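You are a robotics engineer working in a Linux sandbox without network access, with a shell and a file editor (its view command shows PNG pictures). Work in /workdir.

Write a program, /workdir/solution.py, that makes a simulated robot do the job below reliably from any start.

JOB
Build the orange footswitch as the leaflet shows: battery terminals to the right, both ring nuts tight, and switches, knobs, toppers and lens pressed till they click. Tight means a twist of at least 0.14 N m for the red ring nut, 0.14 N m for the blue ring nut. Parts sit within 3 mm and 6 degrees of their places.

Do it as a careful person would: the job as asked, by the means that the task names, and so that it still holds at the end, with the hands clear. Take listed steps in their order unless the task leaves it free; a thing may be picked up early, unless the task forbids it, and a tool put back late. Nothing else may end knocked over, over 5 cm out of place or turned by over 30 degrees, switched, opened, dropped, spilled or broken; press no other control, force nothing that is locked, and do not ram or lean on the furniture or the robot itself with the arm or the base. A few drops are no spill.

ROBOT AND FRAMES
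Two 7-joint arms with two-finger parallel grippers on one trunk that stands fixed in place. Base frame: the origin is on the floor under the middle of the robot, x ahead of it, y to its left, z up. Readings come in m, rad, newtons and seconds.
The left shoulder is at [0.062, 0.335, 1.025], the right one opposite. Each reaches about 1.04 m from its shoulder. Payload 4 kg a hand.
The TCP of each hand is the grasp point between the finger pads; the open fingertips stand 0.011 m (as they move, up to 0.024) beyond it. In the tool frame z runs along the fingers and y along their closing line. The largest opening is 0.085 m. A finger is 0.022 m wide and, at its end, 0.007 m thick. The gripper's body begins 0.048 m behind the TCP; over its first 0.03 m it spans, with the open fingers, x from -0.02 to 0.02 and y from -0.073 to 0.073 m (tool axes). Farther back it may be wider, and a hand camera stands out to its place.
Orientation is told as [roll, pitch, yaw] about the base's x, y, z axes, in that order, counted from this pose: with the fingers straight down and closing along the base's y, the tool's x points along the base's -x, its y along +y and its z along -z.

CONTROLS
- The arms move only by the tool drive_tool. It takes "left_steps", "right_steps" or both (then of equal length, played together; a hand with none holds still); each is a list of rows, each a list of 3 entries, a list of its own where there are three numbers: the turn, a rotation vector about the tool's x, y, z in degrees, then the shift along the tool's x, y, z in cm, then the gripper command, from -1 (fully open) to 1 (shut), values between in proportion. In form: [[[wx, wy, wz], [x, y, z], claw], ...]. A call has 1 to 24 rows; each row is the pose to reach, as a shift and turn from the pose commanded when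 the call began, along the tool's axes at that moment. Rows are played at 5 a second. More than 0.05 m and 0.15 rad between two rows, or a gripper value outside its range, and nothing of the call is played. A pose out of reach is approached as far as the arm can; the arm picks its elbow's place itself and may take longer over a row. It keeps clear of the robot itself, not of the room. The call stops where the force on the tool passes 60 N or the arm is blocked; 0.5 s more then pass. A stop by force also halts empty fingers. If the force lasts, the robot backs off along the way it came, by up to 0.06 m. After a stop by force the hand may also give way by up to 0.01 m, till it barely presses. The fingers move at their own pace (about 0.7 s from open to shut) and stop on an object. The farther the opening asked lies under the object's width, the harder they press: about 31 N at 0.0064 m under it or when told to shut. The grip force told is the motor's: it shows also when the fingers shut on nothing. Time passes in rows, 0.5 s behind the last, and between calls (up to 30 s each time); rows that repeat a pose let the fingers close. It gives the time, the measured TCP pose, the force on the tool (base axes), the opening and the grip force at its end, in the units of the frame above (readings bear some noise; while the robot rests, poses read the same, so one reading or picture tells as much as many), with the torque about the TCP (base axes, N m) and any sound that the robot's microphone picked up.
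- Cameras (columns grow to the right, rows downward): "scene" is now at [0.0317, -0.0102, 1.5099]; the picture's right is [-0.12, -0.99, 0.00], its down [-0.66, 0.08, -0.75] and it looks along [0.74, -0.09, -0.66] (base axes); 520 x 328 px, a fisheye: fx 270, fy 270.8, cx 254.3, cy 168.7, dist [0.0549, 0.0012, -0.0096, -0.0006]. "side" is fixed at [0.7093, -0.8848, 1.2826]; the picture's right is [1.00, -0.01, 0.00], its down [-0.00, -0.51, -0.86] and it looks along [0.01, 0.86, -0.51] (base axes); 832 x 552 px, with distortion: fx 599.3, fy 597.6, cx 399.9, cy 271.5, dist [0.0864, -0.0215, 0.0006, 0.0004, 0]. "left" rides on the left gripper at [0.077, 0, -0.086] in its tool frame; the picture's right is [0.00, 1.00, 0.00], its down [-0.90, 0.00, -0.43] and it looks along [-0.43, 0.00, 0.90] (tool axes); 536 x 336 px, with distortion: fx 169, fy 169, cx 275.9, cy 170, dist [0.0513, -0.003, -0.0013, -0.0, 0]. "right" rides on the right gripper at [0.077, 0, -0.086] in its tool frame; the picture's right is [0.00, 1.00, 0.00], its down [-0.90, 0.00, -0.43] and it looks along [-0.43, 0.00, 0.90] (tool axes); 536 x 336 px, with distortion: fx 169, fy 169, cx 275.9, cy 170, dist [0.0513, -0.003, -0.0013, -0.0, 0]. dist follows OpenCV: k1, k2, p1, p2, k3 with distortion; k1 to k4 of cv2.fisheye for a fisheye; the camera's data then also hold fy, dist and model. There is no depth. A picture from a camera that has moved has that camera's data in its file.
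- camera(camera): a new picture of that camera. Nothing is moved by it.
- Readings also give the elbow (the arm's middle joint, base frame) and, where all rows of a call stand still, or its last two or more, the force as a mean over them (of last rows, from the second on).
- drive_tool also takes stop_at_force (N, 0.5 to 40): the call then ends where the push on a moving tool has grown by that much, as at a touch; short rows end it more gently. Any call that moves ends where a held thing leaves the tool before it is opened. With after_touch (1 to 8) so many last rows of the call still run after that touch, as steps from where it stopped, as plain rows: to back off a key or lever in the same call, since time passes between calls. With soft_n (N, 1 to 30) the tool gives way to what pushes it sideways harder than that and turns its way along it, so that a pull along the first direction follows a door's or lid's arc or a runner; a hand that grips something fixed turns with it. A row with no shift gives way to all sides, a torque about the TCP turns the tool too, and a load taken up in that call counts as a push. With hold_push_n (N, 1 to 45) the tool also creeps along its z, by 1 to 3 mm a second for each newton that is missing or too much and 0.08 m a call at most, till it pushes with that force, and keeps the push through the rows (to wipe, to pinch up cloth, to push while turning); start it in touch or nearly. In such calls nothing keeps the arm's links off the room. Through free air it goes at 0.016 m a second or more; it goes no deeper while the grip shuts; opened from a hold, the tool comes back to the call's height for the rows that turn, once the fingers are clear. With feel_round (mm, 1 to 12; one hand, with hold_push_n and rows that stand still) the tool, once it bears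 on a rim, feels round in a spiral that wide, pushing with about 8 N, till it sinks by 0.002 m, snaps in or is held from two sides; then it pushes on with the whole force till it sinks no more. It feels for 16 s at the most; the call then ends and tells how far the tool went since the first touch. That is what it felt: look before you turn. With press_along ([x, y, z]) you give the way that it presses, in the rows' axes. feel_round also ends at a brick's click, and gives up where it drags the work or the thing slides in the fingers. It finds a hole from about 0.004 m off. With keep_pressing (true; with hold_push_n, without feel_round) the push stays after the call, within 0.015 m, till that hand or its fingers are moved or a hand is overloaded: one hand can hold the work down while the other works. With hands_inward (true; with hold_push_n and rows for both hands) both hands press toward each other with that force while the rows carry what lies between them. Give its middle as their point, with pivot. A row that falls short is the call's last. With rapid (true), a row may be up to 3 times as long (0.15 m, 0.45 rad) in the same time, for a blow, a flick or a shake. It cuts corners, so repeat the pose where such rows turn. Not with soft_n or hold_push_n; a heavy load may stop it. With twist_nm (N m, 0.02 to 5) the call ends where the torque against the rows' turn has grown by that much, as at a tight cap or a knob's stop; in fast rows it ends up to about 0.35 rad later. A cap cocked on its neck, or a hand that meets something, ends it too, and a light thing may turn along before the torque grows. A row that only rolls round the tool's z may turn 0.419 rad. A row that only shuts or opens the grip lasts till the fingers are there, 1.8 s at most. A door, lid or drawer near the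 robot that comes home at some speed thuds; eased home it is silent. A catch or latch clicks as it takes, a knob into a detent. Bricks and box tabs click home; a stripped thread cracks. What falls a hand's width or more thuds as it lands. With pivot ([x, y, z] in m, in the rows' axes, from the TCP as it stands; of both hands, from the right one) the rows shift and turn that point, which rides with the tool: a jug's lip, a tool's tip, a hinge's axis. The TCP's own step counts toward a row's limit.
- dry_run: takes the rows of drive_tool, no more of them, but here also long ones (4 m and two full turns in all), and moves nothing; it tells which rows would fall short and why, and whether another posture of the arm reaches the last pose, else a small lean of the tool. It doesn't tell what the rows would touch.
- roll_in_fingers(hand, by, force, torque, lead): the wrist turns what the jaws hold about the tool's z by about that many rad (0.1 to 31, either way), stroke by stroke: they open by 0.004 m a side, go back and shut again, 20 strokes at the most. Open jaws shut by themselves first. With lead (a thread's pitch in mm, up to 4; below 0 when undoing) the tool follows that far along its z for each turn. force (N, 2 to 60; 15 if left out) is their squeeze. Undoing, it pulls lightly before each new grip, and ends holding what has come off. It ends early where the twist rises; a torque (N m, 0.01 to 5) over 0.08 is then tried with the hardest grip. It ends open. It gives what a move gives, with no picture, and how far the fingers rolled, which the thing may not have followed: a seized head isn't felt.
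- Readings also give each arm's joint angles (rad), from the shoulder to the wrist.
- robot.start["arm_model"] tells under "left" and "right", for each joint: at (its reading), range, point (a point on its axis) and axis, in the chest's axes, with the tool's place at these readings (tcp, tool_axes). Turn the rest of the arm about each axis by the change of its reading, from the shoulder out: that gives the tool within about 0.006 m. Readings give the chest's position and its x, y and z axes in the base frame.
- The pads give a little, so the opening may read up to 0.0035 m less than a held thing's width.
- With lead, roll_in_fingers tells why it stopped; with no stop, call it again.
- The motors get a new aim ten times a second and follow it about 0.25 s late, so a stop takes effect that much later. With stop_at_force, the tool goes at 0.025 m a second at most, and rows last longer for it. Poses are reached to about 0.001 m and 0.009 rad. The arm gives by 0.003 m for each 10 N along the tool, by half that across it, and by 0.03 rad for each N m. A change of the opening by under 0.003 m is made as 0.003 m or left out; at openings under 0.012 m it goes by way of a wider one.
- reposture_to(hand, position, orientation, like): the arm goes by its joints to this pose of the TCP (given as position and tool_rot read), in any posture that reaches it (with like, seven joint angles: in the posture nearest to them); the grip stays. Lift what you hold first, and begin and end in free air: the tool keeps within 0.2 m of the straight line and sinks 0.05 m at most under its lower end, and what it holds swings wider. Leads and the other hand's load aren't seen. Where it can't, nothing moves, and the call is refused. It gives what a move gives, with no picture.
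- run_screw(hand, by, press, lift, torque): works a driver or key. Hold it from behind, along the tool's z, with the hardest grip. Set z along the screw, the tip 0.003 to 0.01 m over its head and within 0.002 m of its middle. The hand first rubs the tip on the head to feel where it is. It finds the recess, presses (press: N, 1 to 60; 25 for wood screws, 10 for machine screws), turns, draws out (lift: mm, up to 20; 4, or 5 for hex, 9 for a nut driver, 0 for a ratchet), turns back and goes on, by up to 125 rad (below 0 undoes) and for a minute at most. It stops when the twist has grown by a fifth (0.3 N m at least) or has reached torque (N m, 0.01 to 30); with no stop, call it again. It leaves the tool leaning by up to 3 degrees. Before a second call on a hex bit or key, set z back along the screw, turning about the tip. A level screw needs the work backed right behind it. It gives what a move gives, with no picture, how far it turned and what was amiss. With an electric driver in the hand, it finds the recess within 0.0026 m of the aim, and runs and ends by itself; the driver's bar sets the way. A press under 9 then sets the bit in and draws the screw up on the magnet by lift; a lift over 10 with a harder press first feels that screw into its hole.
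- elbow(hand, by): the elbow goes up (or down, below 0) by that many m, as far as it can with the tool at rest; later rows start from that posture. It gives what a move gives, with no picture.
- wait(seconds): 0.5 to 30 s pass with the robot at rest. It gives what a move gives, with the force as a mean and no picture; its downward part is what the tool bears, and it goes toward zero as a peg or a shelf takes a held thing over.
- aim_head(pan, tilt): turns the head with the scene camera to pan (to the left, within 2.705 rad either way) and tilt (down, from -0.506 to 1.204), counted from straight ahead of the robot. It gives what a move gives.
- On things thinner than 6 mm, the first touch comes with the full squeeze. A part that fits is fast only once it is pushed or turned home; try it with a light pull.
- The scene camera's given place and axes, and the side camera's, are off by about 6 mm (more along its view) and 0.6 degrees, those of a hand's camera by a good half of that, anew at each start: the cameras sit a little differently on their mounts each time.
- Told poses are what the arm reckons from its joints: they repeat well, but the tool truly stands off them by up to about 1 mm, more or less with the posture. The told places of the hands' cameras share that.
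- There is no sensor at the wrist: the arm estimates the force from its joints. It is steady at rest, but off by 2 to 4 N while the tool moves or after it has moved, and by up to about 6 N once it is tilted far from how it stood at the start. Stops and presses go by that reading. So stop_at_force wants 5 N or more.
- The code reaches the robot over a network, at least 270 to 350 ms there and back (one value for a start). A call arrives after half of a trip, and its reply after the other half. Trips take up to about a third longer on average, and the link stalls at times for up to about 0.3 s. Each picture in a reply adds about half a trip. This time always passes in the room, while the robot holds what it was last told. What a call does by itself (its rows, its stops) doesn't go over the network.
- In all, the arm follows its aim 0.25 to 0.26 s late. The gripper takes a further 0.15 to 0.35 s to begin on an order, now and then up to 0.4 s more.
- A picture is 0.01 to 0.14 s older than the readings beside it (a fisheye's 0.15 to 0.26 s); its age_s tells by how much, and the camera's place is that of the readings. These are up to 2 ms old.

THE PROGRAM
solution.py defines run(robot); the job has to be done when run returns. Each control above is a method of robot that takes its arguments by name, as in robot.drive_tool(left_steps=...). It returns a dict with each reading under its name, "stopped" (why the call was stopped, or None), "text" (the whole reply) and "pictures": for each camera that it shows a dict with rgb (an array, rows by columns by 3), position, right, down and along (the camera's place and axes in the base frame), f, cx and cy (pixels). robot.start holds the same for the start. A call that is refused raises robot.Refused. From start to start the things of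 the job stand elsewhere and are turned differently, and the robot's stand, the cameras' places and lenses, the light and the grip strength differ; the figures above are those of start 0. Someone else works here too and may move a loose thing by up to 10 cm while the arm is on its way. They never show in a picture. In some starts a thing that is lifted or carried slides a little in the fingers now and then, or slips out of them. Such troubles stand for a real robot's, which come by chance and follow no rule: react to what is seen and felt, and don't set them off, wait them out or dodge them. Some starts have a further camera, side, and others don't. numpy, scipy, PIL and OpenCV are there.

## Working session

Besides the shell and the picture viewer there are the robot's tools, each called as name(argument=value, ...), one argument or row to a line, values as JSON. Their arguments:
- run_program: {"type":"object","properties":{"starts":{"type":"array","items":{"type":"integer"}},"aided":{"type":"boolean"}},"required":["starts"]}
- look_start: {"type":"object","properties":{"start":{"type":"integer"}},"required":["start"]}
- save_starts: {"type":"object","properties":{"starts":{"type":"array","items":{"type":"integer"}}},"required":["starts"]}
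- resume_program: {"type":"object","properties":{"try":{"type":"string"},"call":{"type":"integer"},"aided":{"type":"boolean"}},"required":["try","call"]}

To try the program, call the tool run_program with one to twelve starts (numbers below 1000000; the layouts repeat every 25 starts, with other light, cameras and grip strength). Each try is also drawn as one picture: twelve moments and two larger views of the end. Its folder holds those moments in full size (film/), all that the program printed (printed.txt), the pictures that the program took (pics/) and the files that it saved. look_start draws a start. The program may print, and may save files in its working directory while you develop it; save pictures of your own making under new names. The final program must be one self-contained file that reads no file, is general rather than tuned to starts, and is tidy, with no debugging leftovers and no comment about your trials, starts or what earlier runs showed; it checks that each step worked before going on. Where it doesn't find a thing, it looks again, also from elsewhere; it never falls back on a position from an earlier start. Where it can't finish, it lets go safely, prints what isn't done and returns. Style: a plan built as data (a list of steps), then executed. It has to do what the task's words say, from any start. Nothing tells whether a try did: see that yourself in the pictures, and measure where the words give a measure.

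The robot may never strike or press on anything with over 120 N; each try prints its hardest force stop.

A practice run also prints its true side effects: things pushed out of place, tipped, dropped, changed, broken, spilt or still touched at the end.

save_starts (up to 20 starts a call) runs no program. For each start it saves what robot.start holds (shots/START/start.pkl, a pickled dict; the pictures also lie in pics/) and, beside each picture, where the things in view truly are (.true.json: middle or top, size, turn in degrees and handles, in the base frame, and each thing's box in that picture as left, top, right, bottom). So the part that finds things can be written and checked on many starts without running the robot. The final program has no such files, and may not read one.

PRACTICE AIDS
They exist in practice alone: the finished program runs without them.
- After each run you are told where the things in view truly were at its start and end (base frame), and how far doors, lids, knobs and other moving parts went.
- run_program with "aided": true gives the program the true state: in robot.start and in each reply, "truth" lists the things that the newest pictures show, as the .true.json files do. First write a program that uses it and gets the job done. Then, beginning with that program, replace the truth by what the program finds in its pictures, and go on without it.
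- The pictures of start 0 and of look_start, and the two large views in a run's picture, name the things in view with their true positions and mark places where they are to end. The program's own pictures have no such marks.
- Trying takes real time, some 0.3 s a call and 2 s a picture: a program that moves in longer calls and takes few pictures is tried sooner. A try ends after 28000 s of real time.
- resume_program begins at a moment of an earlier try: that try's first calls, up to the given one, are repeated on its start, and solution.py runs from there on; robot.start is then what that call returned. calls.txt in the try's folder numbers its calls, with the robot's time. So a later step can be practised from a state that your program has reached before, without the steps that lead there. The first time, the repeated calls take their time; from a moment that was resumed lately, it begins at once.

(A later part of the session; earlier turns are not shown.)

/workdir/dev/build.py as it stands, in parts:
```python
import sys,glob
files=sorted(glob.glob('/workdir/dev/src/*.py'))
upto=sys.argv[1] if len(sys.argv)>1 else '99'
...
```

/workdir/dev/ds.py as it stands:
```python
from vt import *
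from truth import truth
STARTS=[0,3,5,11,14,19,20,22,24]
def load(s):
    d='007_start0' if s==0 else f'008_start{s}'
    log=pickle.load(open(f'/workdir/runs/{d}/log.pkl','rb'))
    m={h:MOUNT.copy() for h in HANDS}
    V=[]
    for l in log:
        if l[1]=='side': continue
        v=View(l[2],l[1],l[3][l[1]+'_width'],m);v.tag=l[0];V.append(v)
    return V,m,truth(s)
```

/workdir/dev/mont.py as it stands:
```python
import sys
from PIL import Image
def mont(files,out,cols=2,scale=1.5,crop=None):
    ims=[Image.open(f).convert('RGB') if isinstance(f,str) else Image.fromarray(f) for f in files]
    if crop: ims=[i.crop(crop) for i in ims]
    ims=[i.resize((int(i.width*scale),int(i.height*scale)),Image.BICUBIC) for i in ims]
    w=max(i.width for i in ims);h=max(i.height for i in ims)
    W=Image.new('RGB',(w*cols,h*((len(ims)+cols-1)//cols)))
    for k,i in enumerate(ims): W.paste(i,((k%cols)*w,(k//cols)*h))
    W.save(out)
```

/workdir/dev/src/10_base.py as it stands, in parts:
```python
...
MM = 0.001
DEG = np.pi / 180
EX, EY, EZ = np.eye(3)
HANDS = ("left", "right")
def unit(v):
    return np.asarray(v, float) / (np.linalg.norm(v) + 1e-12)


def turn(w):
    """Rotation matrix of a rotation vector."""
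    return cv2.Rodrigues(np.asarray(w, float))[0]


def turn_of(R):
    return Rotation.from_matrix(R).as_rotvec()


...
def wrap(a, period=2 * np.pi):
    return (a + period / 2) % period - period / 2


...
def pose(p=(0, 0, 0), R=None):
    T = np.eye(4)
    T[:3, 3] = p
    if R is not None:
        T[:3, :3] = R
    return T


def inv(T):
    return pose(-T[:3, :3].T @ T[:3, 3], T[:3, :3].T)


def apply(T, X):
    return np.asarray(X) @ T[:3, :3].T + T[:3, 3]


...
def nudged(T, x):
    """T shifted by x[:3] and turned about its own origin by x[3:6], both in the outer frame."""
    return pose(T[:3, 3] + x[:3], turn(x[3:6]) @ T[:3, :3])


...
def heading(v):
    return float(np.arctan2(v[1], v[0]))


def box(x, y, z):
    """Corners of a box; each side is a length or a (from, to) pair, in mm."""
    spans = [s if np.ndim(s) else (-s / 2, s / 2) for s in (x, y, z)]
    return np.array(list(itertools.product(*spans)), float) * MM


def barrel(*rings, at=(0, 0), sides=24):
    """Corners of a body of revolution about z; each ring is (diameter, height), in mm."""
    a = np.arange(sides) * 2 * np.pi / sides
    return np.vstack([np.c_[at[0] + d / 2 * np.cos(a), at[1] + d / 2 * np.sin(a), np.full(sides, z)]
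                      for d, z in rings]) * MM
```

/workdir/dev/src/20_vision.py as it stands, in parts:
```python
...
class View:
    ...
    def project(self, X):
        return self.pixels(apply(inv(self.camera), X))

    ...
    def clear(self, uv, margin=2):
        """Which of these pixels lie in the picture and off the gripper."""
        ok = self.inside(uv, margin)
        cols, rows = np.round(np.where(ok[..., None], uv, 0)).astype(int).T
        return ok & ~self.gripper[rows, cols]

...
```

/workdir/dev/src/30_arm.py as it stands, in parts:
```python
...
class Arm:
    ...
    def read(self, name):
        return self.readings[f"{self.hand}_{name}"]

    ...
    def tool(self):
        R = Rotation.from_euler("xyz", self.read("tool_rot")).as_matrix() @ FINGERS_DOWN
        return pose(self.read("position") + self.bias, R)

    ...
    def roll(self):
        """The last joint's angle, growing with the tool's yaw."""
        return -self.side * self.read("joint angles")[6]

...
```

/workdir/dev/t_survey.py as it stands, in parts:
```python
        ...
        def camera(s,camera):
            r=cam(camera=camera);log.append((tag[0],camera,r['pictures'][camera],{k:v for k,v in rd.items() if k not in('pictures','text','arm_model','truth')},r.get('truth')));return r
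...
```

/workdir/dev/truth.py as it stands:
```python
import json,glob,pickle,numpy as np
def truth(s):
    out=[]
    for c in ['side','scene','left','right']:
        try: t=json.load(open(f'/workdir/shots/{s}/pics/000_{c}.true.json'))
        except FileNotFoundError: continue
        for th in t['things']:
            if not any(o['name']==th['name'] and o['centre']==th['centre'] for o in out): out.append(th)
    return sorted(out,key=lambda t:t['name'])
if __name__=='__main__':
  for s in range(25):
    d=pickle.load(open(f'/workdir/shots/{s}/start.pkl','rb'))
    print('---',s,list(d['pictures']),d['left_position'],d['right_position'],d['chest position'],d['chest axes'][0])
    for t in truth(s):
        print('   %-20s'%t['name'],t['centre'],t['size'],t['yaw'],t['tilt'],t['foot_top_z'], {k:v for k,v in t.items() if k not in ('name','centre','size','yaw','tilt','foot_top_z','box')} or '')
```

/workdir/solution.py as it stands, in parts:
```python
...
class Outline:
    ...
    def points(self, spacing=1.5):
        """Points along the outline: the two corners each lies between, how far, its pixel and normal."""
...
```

```bash
cd /workdir/dev; cat > look4.py <<'E'
from ds import *
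from mont import mont
import os
ims=[]
for s in [22,1022,2022,3022,4022,5022,1012,2012,1014,2014,1020,2020,1001,1003,1005,1007,1009,1016,1018,1021,1023]:
    d=pickle.load(open(f'/workdir/shots/{s}/start.pkl','rb'))
    o=[]
    for h in HANDS:
        r=d['pictures'][h]['rgb']
        if s%25==22 and h=='right': ims.append(r)
        o.append((h[0],int(r.mean()),int(np.percentile(r,95)),int(np.median(r[312:330,250:300])),np.round(d[h+'_position'],2).tolist()))
    T={t['name']:t['centre'] for t in truth(s)}
    print(s,*o,T.get('red stomp switch'),T.get('yellow lens'))
mont(ims,'m0.png',3,0.6)
E
python3 look4.py
```

```text
22 ('l', 132, 223, 52, [0.43, 0.15, 1.05]) ('r', 248, 255, 255, [0.28, -0.6, 1.08]) [0.739, 0.338, 0.767] [0.516, -0.377, 0.752]
1022 ('l', 123, 189, 58, [0.51, 0.19, 1.05]) ('r', 151, 239, 82, [0.47, -0.28, 1.03]) [0.739, 0.338, 0.767] [0.516, -0.377, 0.752]
2022 ('l', 105, 183, 34, [0.53, 0.14, 1.01]) ('r', 106, 184, 40, [0.5, -0.22, 1.04]) [0.739, 0.338, 0.767] [0.516, -0.377, 0.752]
3022 ('l', 144, 239, 55, [0.53, 0.13, 1.02]) ('r', 115, 187, 41, [0.52, -0.36, 1.0]) [0.739, 0.338, 0.767] [0.516, -0.377, 0.752]
4022 ('l', 107, 167, 54, [0.45, 0.09, 1.1]) ('r', 113, 180, 61, [0.47, -0.28, 1.09]) [0.739, 0.338, 0.767] [0.516, -0.377, 0.752]
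5022 ('l', 109, 172, 57, [0.43, 0.16, 1.07]) ('r', 101, 165, 49, [0.52, -0.29, 1.02]) [0.739, 0.338, 0.767] [0.516, -0.377, 0.752]
1012 ('l', 108, 191, 37, [0.51, 0.19, 1.01]) ('r', 104, 179, 49, [0.36, -0.69, 1.0]) [0.679, 0.319, 0.767] [0.622, -0.364, 0.763]
2012 ('l', 82, 132, 33, [0.43, 0.16, 1.07]) ('r', 96, 158, 46, [0.5, -0.22, 1.05]) [0.679, 0.319, 0.767] [0.622, -0.364, 0.763]
1014 ('l', 109, 182, 61, [0.45, 0.1, 1.03]) ('r', 98, 156, 56, [0.51, -0.39, 1.06]) [0.747, 0.318, 0.76] [0.661, -0.422, 0.763]
2014 ('l', 98, 156, 52, [0.45, 0.07, 1.03]) ('r', 101, 157, 63, [0.53, -0.42, 1.04]) [0.747, 0.318, 0.76] [0.661, -0.422, 0.763]
1020 ('l', 135, 231, 36, [0.52, 0.16, 1.01]) ('r', 123, 204, 33, [0.53, -0.34, 1.02]) [0.793, 0.361, 0.759] [0.531, -0.34, 0.751]
2020 ('l', 105, 195, 28, [0.51, 0.18, 1.02]) ('r', 106, 190, 27, [0.5, -0.35, 1.02]) [0.793, 0.361, 0.759] [0.531, -0.34, 0.751]
1001 ('l', 112, 173, 53, [0.52, 0.14, 1.03]) ('r', 105, 166, 51, [0.45, -0.3, 1.04]) [0.756, 0.269, 0.767] [0.513, -0.426, 0.751]
1003 ('l', 124, 218, 37, [0.44, 0.13, 1.09]) ('r', 118, 204, 40, [0.4, -0.23, 1.1]) [0.691, 0.363, 0.767] [0.646, -0.337, 0.763]
1005 ('l', 106, 182, 38, [0.44, 0.13, 1.09]) ('r', 104, 182, 54, [0.26, -0.61, 1.09]) [0.689, 0.3, 0.767] [0.644, -0.43, 0.763]
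1007 ('l', 126, 190, 42, [0.34, 0.54, 1.07]) ('r', 127, 210, 38, [0.49, -0.24, 1.03]) [0.746, 0.29, 0.767] [0.636, -0.37, 0.763]
1009 ('l', 88, 144, 42, [0.53, 0.12, 0.99]) ('r', 85, 148, 55, [0.29, -0.59, 1.09]) [0.683, 0.337, 0.767] [0.646, -0.367, 0.763]
1016 ('l', 112, 202, 34, [0.45, 0.1, 1.1]) ('r', 100, 174, 39, [0.35, -0.7, 1.01]) [0.737, 0.343, 0.767] [0.623, -0.384, 0.763]
1018 ('l', 93, 153, 46, [0.44, 0.15, 1.1]) ('r', 111, 182, 61, [0.47, -0.27, 1.08]) [0.654, 0.302, 0.767] [0.532, -0.405, 0.751]
1021 ('l', 101, 173, 42, [0.52, 0.15, 0.99]) ('r', 89, 153, 38, [0.48, -0.25, 1.0]) [0.71, 0.373, 0.755] [0.568, -0.368, 0.763]
1023 ('l', 117, 194, 35, [0.43, 0.16, 1.09]) ('r', 104, 168, 29, [0.52, -0.16, 1.02]) [0.693, 0.479, 0.755] [0.557, -0.306, 0.763]
```

View /workdir/dev/m0.png

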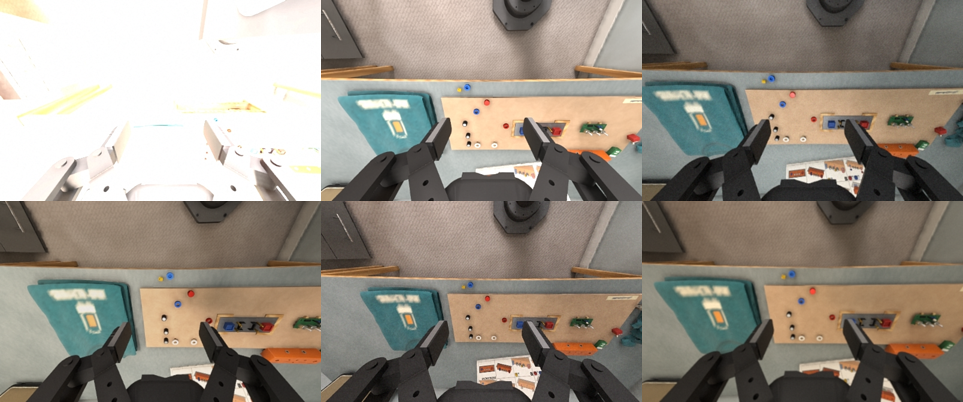

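```bash
cd /workdir/dev; python3 - <<'E'
from truth import truth
seen=set()
for s in range(25):
    T=truth(s);py=[t for t in T if t['name']=='circuit card'][0]['centre'][1]-0.21
    for t in T:
        if t['name'] not in seen: seen.add(t['name']);print(t['name'],t['size'])
for s in range(25):
    T=truth(s);py=[t for t in T if t['name']=='circuit card'][0]['centre'][1]-0.21
    o=[]
    for t in T:
        n=t['name']
        if 'shirt' in n or 'leaflet' in n: continue
        if t.get('tilt',0) not in(0,90) or (t.get('tilt')==90 and 'stomp' not in n) or t['foot_top_z'][0]<0.756: o.append(f"{n.split()[0][:3]} {n.split()[-1]} ({t['centre'][0]:.3f},{t['centre'][1]-py:+.3f}) y{t['yaw']:.0f} t{t['tilt']} z{t['foot_top_z']}")
    print(s,round(py,2),'; '.join(o))
E
cat cal3.py | head -60
```

```text
blue ring nut [0.024, 0.024, 0.008]
blue stomp switch [0.021, 0.021, 0.05]
blue switch topper [0.022, 0.022, 0.012]
circuit card [0.086, 0.044, 0.032]
fluted knob [0.019, 0.019, 0.018]
footswitch plate [0.206, 0.072, 0.031]
green battery [0.049, 0.026, 0.017]
nylon washer [0.027, 0.027, 0.002]
orange cover [0.186, 0.058, 0.039]
red ring nut [0.024, 0.024, 0.008]
red stomp switch [0.021, 0.021, 0.05]
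red switch topper [0.022, 0.022, 0.012]
yellow lens [0.013, 0.013, 0.013]
folded teal t-shirt [0.286, 0.372, 0.02]
0 -0.1 gre battery (0.775,+0.411) y-77 t19 z[0.745, 0.779]; yel lens (0.533,-0.323) y23 t0 z[0.745, 0.758]
1 -0.1 ora cover (0.859,+0.096) y4 t5 z[0.745, 0.802]; yel lens (0.513,-0.326) y-54 t87 z[0.743, 0.76]
2 -0.1 ora cover (0.889,+0.006) y85 t0 z[0.745, 0.784]; red switch (0.760,+0.432) y73 t90 z[0.745, 0.766]
3 0.0 gre battery (0.759,+0.411) y-64 t19 z[0.745, 0.779]
4 -0.1 ora cover (0.860,+0.307) y-13 t5 z[0.745, 0.802]
5 -0.1 
6 -0.05 ora cover (0.851,+0.154) y89 t14 z[0.745, 0.797]; red switch (0.756,+0.417) y42 t83 z[0.745, 0.772]
7 -0.05 ora cover (0.844,+0.132) y-61 t8 z[0.745, 0.803]
8 -0.05 ora cover (0.866,+0.056) y48 t6 z[0.745, 0.8]
9 -0.05 blu switch (0.613,+0.435) y72 t90 z[0.745, 0.766]; ora cover (0.866,+0.276) y4 t5 z[0.745, 0.801]
10 -0.1 ora cover (0.848,+0.130) y-129 t7 z[0.745, 0.803]
11 0.0 ora cover (0.888,-0.019) y-66 t13 z[0.745, 0.796]; red topper (0.510,-0.221) y20 t180 z[0.745, 0.757]
12 -0.05 blu switch (0.644,+0.407) y88 t76 z[0.745, 0.777]; ora cover (0.863,+0.159) y85 t13 z[0.745, 0.796]
13 -0.05 ora cover (0.842,+0.046) y125 t8 z[0.745, 0.804]
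14 -0.1 flu knob (0.840,-0.409) y-88 t87 z[0.741, 0.767]; ora cover (0.839,+0.092) y-85 t16 z[0.745, 0.802]; red switch (0.747,+0.418) y90 t117 z[0.738, 0.781]
15 -0.1 ora cover (0.840,+0.100) y100 t13 z[0.745, 0.803]; red switch (0.668,+0.417) y157 t90 z[0.745, 0.766]
16 -0.05 blu switch (0.572,+0.414) y160 t81 z[0.745, 0.773]; ora cover (0.856,+0.242) y-35 t6 z[0.745, 0.802]
17 -0.05 ora cover (0.871,+0.220) y135 t5 z[0.745, 0.8]
18 -0.05 ora cover (0.848,+0.071) y-108 t9 z[0.745, 0.801]; yel lens (0.532,-0.355) y119 t0 z[0.745, 0.758]
19 -0.05 ora cover (0.860,+0.197) y-90 t0 z[0.745, 0.784]
20 -0.05 gre battery (0.845,+0.353) y89 t90 z[0.745, 0.771]; ora cover (0.837,+0.062) y116 t9 z[0.745, 0.805]; red switch (0.793,+0.411) y147 t82 z[0.745, 0.772]; red topper (0.507,-0.196) y-28 t180 z[0.745, 0.757]; yel lens (0.531,-0.290) y-102 t0 z[0.745, 0.758]
21 -0.05 red switch (0.710,+0.423) y80 t90 z[0.745, 0.766]
22 -0.05 blu switch (0.600,+0.410) y161 t78 z[0.745, 0.776]; blu topper (0.505,-0.298) y-3 t180 z[0.745, 0.757]; ora cover (0.847,+0.223) y92 t14 z[0.745, 0.799]; yel lens (0.516,-0.327) y-170 t117 z[0.741, 0.763]
23 0.05 red switch (0.693,+0.429) y92 t90 z[0.745, 0.766]
24 -0.05 gre battery (0.742,+0.413) y37 t20 z[0.744, 0.778]; ora cover (0.881,+0.056) y105 t0 z[0.745, 0.784]
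from vt import *
from mont import mont
mounts={'left':pickle.load(open('ML.pkl','rb')),'right':pickle.load(open('MR.pkl','rb'))}
V=[View(p,c,st[c+'_width'],mounts) for tag,c,p,st in pickle.load(open('/workdir/runs/005_start0/log.pkl','rb'))]
U=[View(p,c,st[c+'_width'],mounts) for tag,c,p,st in pickle.load(open('/workdir/runs/003_start0/log.pkl','rb')) if c in HANDS]
P=np.array([.6952,-.099,.7578]);C=np.array([.6798,.1097,.757])
mont([rect(V[11],P+[0,0,.012],-EY,EX,(-50,50),(-30,30)),
rect(U[8],P+[-.015,0,0],-EY,EZ,(-50,50),(-15,45)),
rect(V[26],C+[0,0,.0096],-EY,EX,(-50,50),(-30,30)),
rect(V[32],C+[.008,0,0],-EY,EZ,(-50,50),(-5,55)),
rect(V[34],[.7203,.2595,.757],EX,EZ,(-50,50),(-5,55)),
rect(V[32],C+[-.014,0,0],-EY,EZ,(-50,50),(-5,55))],'a.png',2,1)
```

```bash
cd /workdir/dev; cat > look5.py <<'E'
from ds import *
from mont import mont
tiles=[]
for s,names in [(24,['yellow lens','red switch topper','nylon washer','red ring nut','fluted knob']),(11,['red switch topper']),(14,['fluted knob'])]:
    V,m,T=load(s)
    for n in names:
        ts=[t for t in T if t['name']==n];t=max(ts,key=lambda t:t['tilt']);c=np.array(t['centre'])
        vs=[v for v in V if v.clear(v.project(c)[None],10)[0]]
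        vs=sorted(vs,key=lambda v:np.linalg.norm(v.camera[:3,3]-c))[:4]
        for v in vs:
            uv=v.project(c).round().astype(int)
            im=cv2.copyMakeBorder((np.clip(v.rgb,0,1)*255).astype(np.uint8),50,50,50,50,0)[uv[1]+28:uv[1]+72,uv[0]+28:uv[0]+72]
            tiles.append(cv2.resize(im,None,fx=3.3,fy=3.3,interpolation=cv2.INTER_CUBIC))
mont(tiles,'m0.png',8,1)
E
python3 look5.py
```

```text
(no output)
```

View /workdir/dev/m0.png

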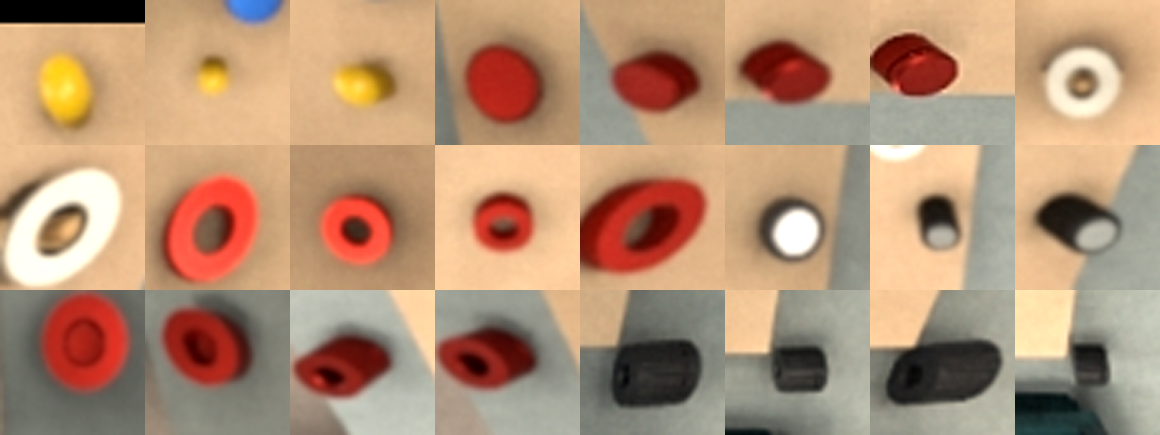

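```bash
cd /workdir/dev; mkdir -p old; cp src/20_vision.py old/20_vision_v1.py; cp src/30_arm.py old/30_arm_v1.py
cat > src/15_shapes.py <<'E'


# ------------------------------------------------------------------ the shapes of things (mm)

class Piece:
    """A convex piece of a thing. It has a colour, or is known by its fine detail ("busy"), or is neither."""

    def __init__(self, corners, colour=None, bore=0):
        self.corners, self.colour, self.bore = corners, colour, bore


class Kind:
    """A rigid shape, upright as it goes into the footswitch, with its origin `middle` over its foot.

    It looks the same after each of `spins` turns about its z. `rests` are the ways it can lie, each
    given by the direction in it that then points up.
    """

    def __init__(self, pieces, middle=0.0, spins=1, rests=(EZ,)):
        self.middle, self.spins, self.rests = middle * MM, spins, [unit(up) for up in rests]
        self.pieces = [Piece(p.corners - self.middle * EZ, p.colour, p.bore) for p in pieces]
        self.colour = pieces[0].colour
        self.corners = np.vstack([p.corners for p in self.pieces])
        self.radius = np.linalg.norm(self.corners, axis=1).max()
        self.bores = [[barrel((p.bore, z / MM)) for z in (p.corners[:, 2].min(), p.corners[:, 2].max())]
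                      if p.bore else [] for p in self.pieces]

    def lowest(self, R):
        return (self.corners @ R[2]).min()


def leaning(degrees):
    return np.array([np.sin(degrees * DEG), 0, np.cos(degrees * DEG)])


def spot(diameter, z, at=(0, 0)):
    return barrel((diameter, z), (diameter, z + 0.05), at=at, sides=12)


def switch(colour):
    return Kind([Piece(box(20.5, 20.5, (0, 18.5)), colour), Piece(box(20.5, 20.5, (18.5, 20.5))),
                 Piece(barrel((11.5, 20.5), (11.5, 35), sides=12), "busy"),
                 Piece(barrel((9, 35), (9, 50), sides=12), "busy")], 10.25, 4, (EZ, EX))


def nut(colour):
    return Kind([Piece(barrel((23.5, 0), (23.5, 8)), colour, bore=12)], 4, 24, (EZ, EX))


def topper(colour):
    return Kind([Piece(barrel((22, 8), (22, 12)), colour), Piece(barrel((19, 0), (19, 8)), colour),
                 Piece(spot(11, -0.05), "recess")], 6, 24, (EZ, -EZ, leaning(80)))


SHAFTS = [(-28, 8), (0, 8), (28, 8)]
BUSHINGS = {"red": (-68, 0), "blue": (68, 0)}
LED = (0, -14)

BATTERY = Kind([Piece(box((-24.5, 21.5), 26, (0, 17)), "green"), Piece(box((9.5, 21.5), 26, (17, 17.05)), "white"),
                Piece(box((-18, 5), 14, (17, 17.05)), "busy"), Piece(box((21.5, 24.5), 19, (5, 12)))],
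               8.5, 1, (EZ, -EZ, EY, -EY, EX))
CARD = Kind([Piece(box(86, 44, (0, 1.6)), "green"), Piece(barrel((5.5, 1.6), (5.5, 27), at=LED, sides=8))]
            + [Piece(barrel((16, 1.6), (16, 13), at=at, sides=12), "busy") for at in SHAFTS]
            + [Piece(barrel((6, 13), (6, 32), at=at, sides=8)) for at in SHAFTS], 0.8)
COVER = Kind([Piece(np.vstack([box(186, 56, (0, 36)), box(183, 53, (38.2, 38.3)), box(180, 50, (38.9, 39))]), "orange"),
              Piece(spot(6.5, 39, LED), "dark")]
             + [Piece(spot(7.5, 39, at), "dark") for at in SHAFTS]
             + [Piece(spot(13, 39, at), "dark") for at in BUSHINGS.values()], 19.5, 1, (EZ, EY, -EY, -EZ))
WASHER = Kind([Piece(barrel((27, 0), (27, 2)), "white", bore=13)], 1, 24)
KNOB = Kind([Piece(barrel((19, 0), (19, 16), (17, 18)), "dark"), Piece(barrel((13.4, 18), (13.4, 18.05)), "white")],
            9, 24, (EZ, -EZ, EX))
LENS = Kind([Piece(barrel((12.6, 0), (12.6, 7), (11, 10), (7.5, 12.2), (2, 13)), "yellow")],
            6.3, 24, (EZ, EX, leaning(117)))
PLATE = Kind([Piece(box((x - 14, x + 14), 28, (5, 22)), colour) for colour, (x, _) in BUSHINGS.items()])

# Fixed things around the plate, in its frame: x to the right, y away from the robot, z over the board.
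TABLE_DROP = 12 * MM
BOARD = box((-405, 400), (-148, 132), (-12, 0))
FIXTURES = ([box(206, 72, (0, 3))] + [piece.corners / 1 for piece in PLATE.pieces]
            + [box(sorted((76 * side, 115 * side)), 96, (0, 9)) for side in (1, -1)]
            + [box(sorted((12 * side, 27 * side)), 33, (0, 13)) for side in (1, -1)]
            + [barrel((8, 0), (8, 31 if y < 0 else 22.5), at=(x, y), sides=8) for x in (-36, 36) for y in (-14.5, 14.5)])
E
cat > src/20_vision.py <<'E'


# ------------------------------------------------------------------ the gripper

_LOOK = np.arcsin(0.4303)
MOUNT = pose([0.077, 0, -0.0864], np.array([[0, 1, 0], [-np.cos(_LOOK), 0, -np.sin(_LOOK)],
                                            [-np.sin(_LOOK), 0, np.cos(_LOOK)]]).T)
WIDEST = 0.085


def tip_depth(width):
    """How far the fingertips stand beyond the TCP at this opening."""
    return np.sqrt(0.05715 ** 2 - (width / 2 - 0.0055) ** 2) - 0.0329


def finger_bodies(width):
    """Convex bodies that enclose the two fingers and the palm, in the tool frame."""
    w, tip = width / 2 / MM, tip_depth(width) / MM
    one = [box(22, (w, w + 7.5), (tip - 38, tip)),
           box(16, (w, w + 15), (tip - 45, tip - 12)),
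           np.vstack([box(36, (w + 1, w + 22), (tip - 52, tip - 37)), box(39, (6, 22), (-85, -75)),
                      box(28, (w + 20, w + 32), (tip - 62, tip - 45)), box(28, (30, 64), (-95, -65))])]
    return one + [b * [1, -1, 1] for b in one] + [box(40, 76, (-95, -48))]


def pads(width):
    """The two finger pads as a shape in the tool frame; only their inner edges and tips show clearly."""
    w, tip = width / 2 / MM + 0.2, tip_depth(width) / MM
    a = np.radians([0, 30, 60, 90])
    corner = np.c_[5.7 + 5.3 * np.cos(a), tip - 5.3 + 5.3 * np.sin(a)]
    x, z = np.vstack([[[11, tip - 25]], corner, corner[::-1] * [-1, 1], [[-11, tip - 25]]]).T
    kind = Kind([Piece(np.vstack([np.c_[x, np.full(10, side * y), z] for y in (w, w + 6)]) * MM, "finger")
                 for side in (1, -1)])

    def clear(P):
        x, y, z = (P / MM).T
        return (z > tip - 24) & ((abs(y) < w + 0.01) & (x < 10.9) | (z > tip - 5.4) & (x > 5.6))

    return kind, clear


# ------------------------------------------------------------------ pictures

BENCH_HEIGHT = 0.757
BOARD_COLOUR = np.array([0.90, 0.73, 0.55])
# Hue from, hue to (degrees) and least saturation, once the board has been balanced to BOARD_COLOUR.
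HUES = {"red": (-25, 12, 0.36), "orange": (10, 29, 0.58), "yellow": (38, 65, 0.58),
        "green": (85, 160, 0.27), "teal": (160, 198, 0.25), "blue": (198, 255, 0.24)}


def ramp(x, at, width):
    return np.clip((x - at) / width + 0.5, 0, 1)


def likeness(rgb, colour):
    """How well each pixel fits the named colour, from 0 to 1."""
    hsv = cv2.cvtColor(np.asarray(rgb, np.float32).reshape(1, -1, 3), cv2.COLOR_RGB2HSV)
    hue, sat, val = np.moveaxis(hsv.reshape(rgb.shape), -1, 0)
    if colour == "dark":
        return ramp(-val, -0.36, 0.2) * ramp(-sat * val, -0.16, 0.08)
    if colour == "finger":
        return ramp(-val, -0.55, 0.45)
    if colour == "white":
        return ramp(-sat, -0.24, 0.14) * ramp(val, 0.55, 0.2)
    low, high, least = HUES[colour]
    off = np.abs(wrap(hue - (low + high) / 2, 360))
    return ramp(-off, -(high - low) / 2, 6) * ramp(sat, least, 0.14) * ramp(val, 0.07, 0.06)


def fill(image, points, value):
    """Paints the convex hull of the points."""
    hull = cv2.convexHull(np.clip(points, -4000, 4000).astype(np.float32))
    cv2.fillConvexPoly(image, np.round(hull * 8).astype(np.int32), value, shift=3)
    return image


def grown(mask, by):
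    return cv2.dilate(mask, cv2.getStructuringElement(cv2.MORPH_ELLIPSE, (2 * by + 1,) * 2))


class Camera:
    """What is known of a hand camera: its true place on the tool and how it renders the board."""

    def __init__(self):
        self.mount, self.board = MOUNT, BOARD_COLOUR * 0.85


class View:
    """A picture of a hand camera, freed of lens distortion and balanced on the board's colour."""

    def __init__(self, picture, camera, width):
        self.camera, self.width = camera, width
        self.focal = np.array([picture["f"], picture.get("fy", picture["f"])])
        self.centre = np.array([picture["cx"], picture["cy"]])
        axes = np.array([picture["right"], picture["down"], picture["along"]]).T
        self.tool = pose(picture["position"], turn(turn_of(axes))) @ inv(MOUNT)
        raw = np.asarray(picture["rgb"], np.float32) / 255
        self.size = np.array(raw.shape[1::-1])
        K = np.vstack([np.c_[np.diag(self.focal), self.centre], EZ])
        source = cv2.initUndistortRectifyMap(K, np.array(picture.get("dist", np.zeros(5)), float), None, K,
                                             tuple(self.size.tolist()), cv2.CV_32FC2)[0]
        raw = np.clip(cv2.remap(raw, source, None, cv2.INTER_CUBIC, borderMode=cv2.BORDER_REPLICATE), 0, 1)
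        self.framed = ((source > 2) & (source < self.size - 3)).all(-1)
        self.free = self.framed & ~self.paint(finger_bodies(width), inv(camera.mount), 3)
        self.balance(raw)
        self.rgb = (raw * (BOARD_COLOUR / camera.board)).astype(np.float32)
        self.maps = {}

    @property
    def eye(self):
        return self.tool @ self.camera.mount

    def balance(self, raw):
        hue, sat, val = np.moveaxis(cv2.cvtColor(raw, cv2.COLOR_RGB2HSV), -1, 0)
        rows, cols = np.mgrid[2:self.size[1]:4, 2:self.size[0]:4].reshape(2, -1)
        x = self.on_level(np.c_[cols, rows], BENCH_HEIGHT)[:, 0]
        tan = ((hue > 18) & (hue < 48) & (sat > 0.2) & (sat < 0.55) & (val > 0.25) & self.free)[rows, cols]
        colours = raw[rows, cols][tan & (x > 0.55) & (x < 0.83)]
        if len(colours) > 150:
            unclipped = colours[colours[:, 0] < 0.98]
            tints = unclipped if len(unclipped) > 60 else colours
            self.camera.board = np.median(tints / tints[:, 1:2], 0) * np.percentile(colours[:, 1], 60)

    def pixels(self, C):
        """Pixels of points given in the camera's frame."""
        return C[..., :2] / np.maximum(C[..., 2:], 0.004) * self.focal + self.centre

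    def project(self, X):
        return self.pixels(apply(inv(self.eye), X))

    def on_level(self, uv, z):
        eye = self.eye
        rays = np.c_[(uv - self.centre) / self.focal, np.ones(len(uv))] @ eye[:3, :3].T
        return eye[:3, 3] + rays * ((z - eye[2, 3]) / np.minimum(rays[:, 2], -1e-3))[:, None]

    def at(self, image, uv):
        """The image's values at these pixels; zero outside it."""
        inside = ((uv > -0.5) & (uv < self.size - 0.5)).all(-1)
        cols, rows = np.moveaxis(np.round(np.where(inside[..., None], uv, 0)).astype(int), -1, 0)
        return image[rows, cols] * inside

    def paint(self, bodies, place, grow):
        """Mask of convex bodies whose frame has this place in the camera's frame."""
        mask = np.zeros(self.size[::-1], np.uint8)
        for corners in bodies:
            fill(mask, self.pixels(apply(place, corners)), 1)
        return grown(mask, grow) > 0

    def map(self, colour):
        if colour not in self.maps:
            smooth = cv2.GaussianBlur(self.rgb, (0, 0), 0.6)
            if colour in ("busy", "recess"):
                level = np.log(smooth.max(-1) + 0.1)
                slope = np.hypot(cv2.Sobel(level, -1, 1, 0), cv2.Sobel(level, -1, 0, 1)) / 8
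                self.maps[colour] = ramp(cv2.blur(slope, (3, 3)), *((0.05, 0.06) if colour == "busy" else (0.03, 0.04)))
            else:
                self.maps[colour] = likeness(smooth, colour)
        return self.maps[colour]

    def sample(self, uv):
        return cv2.remap(self.rgb, uv.astype(np.float32), None, cv2.INTER_LINEAR, borderMode=cv2.BORDER_REPLICATE)


# ------------------------------------------------------------------ matching shapes to pictures

class Sight:
    """How a shape should appear in a view. `place` is its pose in the camera's frame.

    Only the pixels in `free` count, and only the points of the shape that `clear` accepts.
    """

    def __init__(self, view, kind, place, free, clear=None):
        self.view, self.kind, self.place, self.free, self.clear = view, kind, place, free, clear
        self.colours = [None] + [kind.colour if p.colour == "recess" else None if p.colour == "busy" else p.colour
                                 for p in kind.pieces]

    def pixels(self, P):
        return self.view.pixels(apply(self.place, P))

    def draw(self):
        """The window that holds the shape, its magnification, and the number of the piece at each place."""
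        view, pieces = self.view, self.kind.pieces
        outlines = [self.pixels(p.corners) for p in pieces]
        margin = 2 + 0.005 * view.focal[0] / max(self.place[2, 3], 0.05)
        corners = np.vstack(outlines)
        low = np.clip(corners.min(0) - margin, 0, view.size - 2).astype(int)
        high = np.clip(corners.max(0) + margin, low + 2, view.size).astype(int)
        zoom = int(np.clip(150 // (high - low).max(), 1, 4))
        labels = np.zeros((high - low)[::-1] * zoom, np.uint8)
        eye = inv(self.place)[2, 3]

        def distance(n):
            z = pieces[n].corners[:, 2]
            return max(z.min() - eye, eye - z.max(), 0)

        def inset(uv):
            uv = (uv - low + 0.5) * zoom - 0.5
            outward = uv - uv.mean(0)
            return uv - 0.45 * outward / (np.linalg.norm(outward, axis=1, keepdims=True) + 1e-9)

        for n in sorted(range(len(pieces)), key=distance, reverse=True):
            fill(labels, inset(outlines[n]), n + 1)
            if pieces[n].bore:
                near, far = (fill(np.zeros_like(labels), inset(self.pixels(ring)), 1) for ring in self.kind.bores[n])
                labels[(near & far) > 0] = 0
        return np.s_[low[1]:high[1], low[0]:high[0]], zoom, labels

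    def tally(self):
        """Areas in pixels: where drawing and picture share a colour, where either has one,
        where fine detail is expected, and where it is found."""
        window, zoom, labels = self.draw()
        free = self.free[window]

        def share(chosen):
            image = cv2.LUT(labels, np.r_[chosen, np.zeros(256 - len(chosen))].astype(np.float32))
            return cv2.resize(image, free.shape[::-1], interpolation=cv2.INTER_AREA) * free

        sums = np.zeros(4)
        for colour in set(self.colours) - {None}:
            drawn = share([c == colour for c in self.colours])
            seen = self.view.map(colour)[window] * free
            if colour != self.kind.colour:
                seen = np.minimum(seen, share([False] + [True] * len(self.kind.pieces)))
            sums[:2] += np.minimum(drawn, seen).sum(), np.maximum(drawn, seen).sum()
        for detail in {p.colour for p in self.kind.pieces} & {"busy", "recess"}:
            drawn = share([False] + [p.colour == detail for p in self.kind.pieces])
            sums[2:] += drawn.sum(), (drawn * self.view.map(detail)[window]).sum()
        return sums

    def rim(self, corners, spacing=1.5):
        """Points along the outline of a convex body, with their pixels and outward normals."""
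        uv = self.pixels(corners)
        first = cv2.convexHull(uv.astype(np.float32), returnPoints=False)[:, 0]
        second = np.roll(first, -1)
        sides = uv[second] - uv[first]
        lengths = np.linalg.norm(sides, axis=1) + 1e-9
        ends = np.cumsum(np.minimum(lengths, 600))
        along = np.arange(spacing / 2, ends[-1], max(spacing, ends[-1] / 250))
        k = np.searchsorted(ends, along)
        t = 1 - (ends[k] - along) / np.minimum(lengths, 600)[k]
        P = corners[first[k]] + t[:, None] * (corners[second[k]] - corners[first[k]])
        return P, self.pixels(P), np.c_[sides[k, 1], -sides[k, 0]] / lengths[k, None]

    def borders(self):
        """Yields the visible borders of each colour: the colour, points, pixels, and normals out of it."""
        window, zoom, labels = self.draw()
        low, colours = np.array([window[1].start, window[0].start]), np.array(self.colours, object)

        def label(uv):
            cols, rows = np.clip(np.round((uv - low + 0.5) * zoom - 0.5), 0, np.array(labels.shape[::-1]) - 1).astype(int).T
            return labels[rows, cols]

        for n, piece in enumerate(self.kind.pieces):
            for corners, sense in [(piece.corners, 1)] + [(ring, -1) for ring in self.kind.bores[n]]:
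                P, uv, normal = self.rim(corners)
                normal = normal * sense
                inner, outer = label(uv - normal), label(uv + normal)
                keep = (inner == n + 1) & (colours[inner] != colours[outer]) & (apply(self.place, P)[:, 2] > 0.02)
                keep &= self.view.at(self.free, uv + 2 * normal) & self.view.at(self.free, uv - 2 * normal)
                if self.clear:
                    keep &= self.clear(P)
                if self.colours[n + 1] is None:
                    colour, normal, keep = self.kind.colour, -normal, keep & (colours[outer] == self.kind.colour)
                else:
                    colour = self.colours[n + 1]
                if keep.any():
                    yield colour, P[keep], uv[keep], normal[keep]

    def match(self, reach):
        """Seeks each border in the picture, up to `reach` pixels off.

        Returns a row of point, pixel and normal for each find, and how many points were tried.
        """
        steps = np.arange(-reach - 2.5, reach + 2.6, 0.5)
        k = np.arange(5, len(steps) - 5)
        finds, tried = [np.zeros((0, 7))], 0
        for colour, P, uv, normal in self.borders():
            profile = self.view.sample(uv[:, None] + steps[:, None] * normal[:, None])
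            sums = np.cumsum(np.c_[np.zeros(len(P)), likeness(profile, colour)], 1)
            drop = ((sums[:, k] - sums[:, k - 4]) - (sums[:, k + 5] - sums[:, k + 1])) / 4
            best = np.argmax(drop * (1 - 0.3 * (steps[k] / reach) ** 2), 1)
            rows, near = np.arange(len(P)), k[best][:, None] + np.arange(-3, 4)
            slope = ((profile[rows[:, None], near + 1] - profile[rows[:, None], near - 1]) ** 2).sum(-1)
            weight = slope ** 2 * np.array([0.2, 0.6, 1, 1, 1, 0.6, 0.2]) + 1e-12
            edge = uv + ((weight * steps[near]).sum(1) / weight.sum(1))[:, None] * normal
            finds.append(np.c_[P, edge, normal][(drop[rows, best] > 0.4) & self.view.at(self.free, edge)])
            tried += len(P)
        return np.vstack(finds), tried


def score(sights):
    """How well the pictures show the shape: about 0.85 for a match, 0 for nothing."""
    shared, either, detailed, found = sum(sight.tally() for sight in sights) + np.zeros(4)
    return shared / (either + 10) + 0.4 * (found - 0.4 * detailed) / max(detailed, 0.15 * either + 1)


def fit(sights, spread, reaches=(5, 3, 2)):
    """Finds the numbers x for which the borders of sights(x) lie on the pictures' edges.

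    `spread` tells how far each number may be from zero. Returns x and the share of the borders
    that lies on an edge.
    """
    spread = np.asarray(spread, float)
    x, share = np.zeros(len(spread)), 0.0
    for reach in reaches:
        finds, tried = zip(*[sight.match(reach) for sight in sights(x)])
        if sum(map(len, finds)) < 8:
            return x, 0.0

        def misses(x):
            return np.concatenate([((sight.pixels(f[:, :3]) - f[:, 3:5]) * f[:, 5:]).sum(1)
                                   for sight, f in zip(sights(x), finds)])

        r = misses(x)
        J = np.stack([(misses(x + 1e-5 * e) - r) / 1e-5 for e in np.eye(len(x))], 1)
        step = np.zeros(len(x))
        for _ in range(6):
            weight = 1 / (1 + ((r + J @ step) / (0.25 * reach)) ** 2)
            step = -np.linalg.solve(J.T @ (J * weight[:, None]) + np.diag(spread ** -2),
                                    J.T @ (weight * r) + x / spread ** 2)
        x = x + step
        share = float((np.abs(r + J @ step) < 1.0).sum() / sum(tried))
    return x, share
E
cat > vt.py <<'E'
import pickle,numpy as np,glob,sys,time
for f in sorted(glob.glob('/workdir/dev/src/*.py')): exec(compile(open(f).read(),f,'exec'))
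np.set_printoptions(precision=2,suppress=True,linewidth=200)
from mont import mont
def tile(s,size=200,reach=2,txt=None):
    w,zoom,labels=s.draw();lo=np.array([w[1].start,w[0].start]);hi=np.array([w[1].stop,w[0].stop])
    c=(lo+hi)/2;r=max(hi-lo)/2+3;lo=c-r;sc=size/(2*r)
    M=np.array([[sc,0,-lo[0]*sc],[0,sc,-lo[1]*sc]])
    rgb=s.view.rgb*np.where(s.free,1,0.6)[...,None].astype(np.float32)
    im=(np.clip(cv2.warpAffine(rgb,M,(size,size),flags=cv2.INTER_CUBIC),0,1)**0.8*255).astype(np.uint8)
    for p in s.kind.pieces:
        if p.colour in('busy','recess',None): cv2.polylines(im,[cv2.convexHull(((s.pixels(p.corners)-lo)*sc).astype(np.int32))],True,(0,255,255),1)
    for col,P,uv,n in s.borders():
        for q in uv: cv2.circle(im,tuple(np.round((q-lo)*sc).astype(int).tolist()),1,(0,255,0),-1)
    for q in s.match(reach)[0][:,3:5]: cv2.circle(im,tuple(np.round((q-lo)*sc).astype(int).tolist()),0,(255,0,255),-1)
    if txt: cv2.putText(im,txt,(2,12),0,.4,(0,0,0),1)
    return im
def rect(v,o,a,b,ra,rb,sc=6,grid=10,gam=0.75):
    """picture on the plane o + a*s + b*t (mm ranges), b upward"""
    s=np.arange(ra[0],ra[1],1/sc);t=np.arange(rb[1],rb[0],-1/sc);S,T=np.meshgrid(s,t)
    uv=v.project(np.array(o)+(S[...,None]*np.array(a)+T[...,None]*np.array(b))*MM).astype(np.float32)
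    im=(np.clip(cv2.remap(v.rgb,uv[...,0],uv[...,1],cv2.INTER_CUBIC),0,1)**gam*255).astype(np.uint8);g=im.copy()
    for k in range(int(np.ceil(ra[0]/grid))*grid,int(ra[1]),grid):
        x=int((k-ra[0])*sc);cv2.line(g,(x,0),(x,len(t)),(0,255,255),1);cv2.putText(im,str(k),(x+1,10),0,.35,(0,0,0),1);cv2.putText(g,str(k),(x+1,10),0,.35,(0,0,0),1)
    for k in range(int(np.ceil(rb[0]/grid))*grid,int(rb[1]),grid):
        y=int((rb[1]-k)*sc);cv2.line(g,(0,y),(len(s),y),(0,255,255),1);cv2.putText(im,str(k),(1,y-1),0,.35,(0,0,0),1);cv2.putText(g,str(k),(1,y-1),0,.35,(0,0,0),1)
    return cv2.addWeighted(im,.6,g,.4,0)
E
cat > ds.py <<'E'
from vt import *
from truth import truth
STARTS=[0,3,5,11,14,19,20,22,24]
def load(s):
    d='007_start0' if s==0 else f'008_start{s}'
    log=pickle.load(open(f'/workdir/runs/{d}/log.pkl','rb'))
    cams={h:Camera() for h in HANDS}
    V=[]
    for l in log:
        if l[1]=='side': continue
        v=View(l[2],cams[l[1]],l[3][l[1]+'_width']);v.tag=l[0];v.hand=l[1];V.append(v)
    return V,cams,truth(s)
E
cat > cal4.py <<'E'
from ds import *
def find_plate(view):
    pts={}
    for c in BUSHINGS:
        n,lab,st,cen=cv2.connectedComponentsWithStats(((view.map(c)>0.5)&view.free).astype(np.uint8))
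        pts[c]=view.on_level(cen[1:][st[1:,4]>60],BENCH_HEIGHT+0.016)
    best=None
    for a,b in itertools.product(*pts.values()):
        if abs(np.linalg.norm(b-a)-0.136)<0.012 and abs(wrap(heading(b-a)+np.pi/2))<0.3:
            P=pose([*((a+b)/2)[:2],BENCH_HEIGHT],turn(heading(b-a)*EZ))
            s=score([Sight(view,PLATE,inv(view.eye)@P,view.free)])
            if best is None or s>best[0]: best=(s,P)
    return best
def calibrate(views,plate):
    cam=views[0].camera
    fingers=[pads(v.width) for v in views]
    def sights(x):
        m=nudged(MOUNT,x[:6]);P=nudged(plate,np.r_[x[6:9],0,0,x[9]])
        return [Sight(v,k,inv(m),v.framed,c) for v,(k,c) in zip(views,fingers)]+[Sight(v,PLATE,inv(v.tool@m)@P,v.free) for v in views]
    x,share=fit(sights,[4*MM]*3+[.01]*3+[.01,.01,.003,.05],(12,8,5,3,2,2))
    cam.mount=nudged(MOUNT,x[:6])
    return nudged(plate,np.r_[x[6:9],0,0,x[9]]),x,share,sights(x)
if __name__=='__main__':
  for s in STARTS:
    V,cams,T=load(s);py=[t for t in T if t['name']=='circuit card'][0]['centre'][1]-0.21
    for h in HANDS:
        vs=[v for v in V if v.tag=='plate' and v.hand==h];t0=time.time()
        b=find_plate(vs[1])
        if b is None: print(s,h,'no plate');continue
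        P,x,share,S=calibrate(vs,b[1])
        print(s,h[0],round(b[0],2),'mount',x[:3]*1e3,x[3:6]*1e3,'plate',(P[:3,3]-[.696,py,.757])*1e3,round(heading(P[:3,0])/DEG,2),round(share,2),round(time.time()-t0,1))
    if s==5: mont([tile(q,330) for q in S],'m0.png',3,1)
E
python3 cal4.py
```

```text
0 l 0.78 mount [-1.71 -0.75 -1.79] [-2.83 -8.24  1.11] plate [-0.95  0.24 -0.31] -89.86 0.88 0.1
0 r 0.79 mount [-3.31 -1.4  -2.76] [-2.12  7.15 -4.61] plate [-0.82  0.97  0.27] -89.94 0.84 0.1
3 l 0.88 mount [-1.4   1.73  2.4 ] [-4.51  9.02 -8.01] plate [-0.4  -0.28 -0.67] -89.78 0.92 0.1
3 r 0.86 mount [ 4.65 -1.39  1.29] [-3.34  5.76 -0.86] plate [-0.85  0.15  0.39] -89.82 0.85 0.1
5 l 0.9 mount [ 0.2   0.53 -4.02] [-7.11  1.16  2.92] plate [ 0.43 -0.2   0.73] -89.86 0.94 0.0
5 r 0.83 mount [ 3.39 -6.04 -6.01] [-12.14   8.29  -8.66] plate [-0.82 -2.08  0.3 ] -89.64 0.9 0.0
11 l 0.85 mount [ 0.85 -1.07 -0.11] [-1.85 -2.95 -6.26] plate [ 0.07  0.28 -0.19] -89.65 0.94 0.1
11 r 0.72 mount [-4.93 -2.1   6.8 ] [ 2.95  0.01 -5.35] plate [-0.12 -0.05 -0.18] -89.92 0.8 0.1
14 l 0.82 mount [-0.13  0.2  -2.36] [ 2.68 -3.63 -9.75] plate [-0.09 -0.33 -0.08] -89.83 0.99 0.0
14 r 0.83 mount [ 2.95 -2.75 -2.31] [-4.1   3.17 -0.49] plate [-0.57 -0.35  0.15] -89.87 0.9 0.1
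19 l 0.76 mount [-1.65 -0.61 -5.88] [ 1.07 -6.28  3.42] plate [-1.09 -0.55 -0.38] -90.16 0.93 0.1
19 r 0.82 mount [ 1.45 -2.26  1.14] [-9.22  4.06  0.42] plate [-0.19  0.97 -0.03] -89.6 0.88 0.1
20 l 0.89 mount [-0.76 -0.07 -3.4 ] [0.96 0.96 0.52] plate [-0.02 -0.39  0.85] -89.89 0.92 0.0
20 r 0.81 mount [ 1.55 -2.37  5.66] [-12.93   3.47  -7.07] plate [-0.88 -0.52  0.63] -89.7 0.87 0.1
22 l 0.85 mount [2.56 0.61 0.73] [-1.87  6.74 -6.15] plate [-0.05  0.38 -0.31] -89.97 0.91 0.1
22 right no plate
24 l 0.83 mount [ 4.41  1.91 -7.1 ] [-6.71  2.78  3.22] plate [0.68 0.23 0.5 ] -89.87 0.95 0.0
24 r 0.88 mount [ 1.98  0.37 -2.44] [-10.04   3.58  -4.44] plate [-0.22 -0.36  0.03] -89.48 0.77 0.1
```

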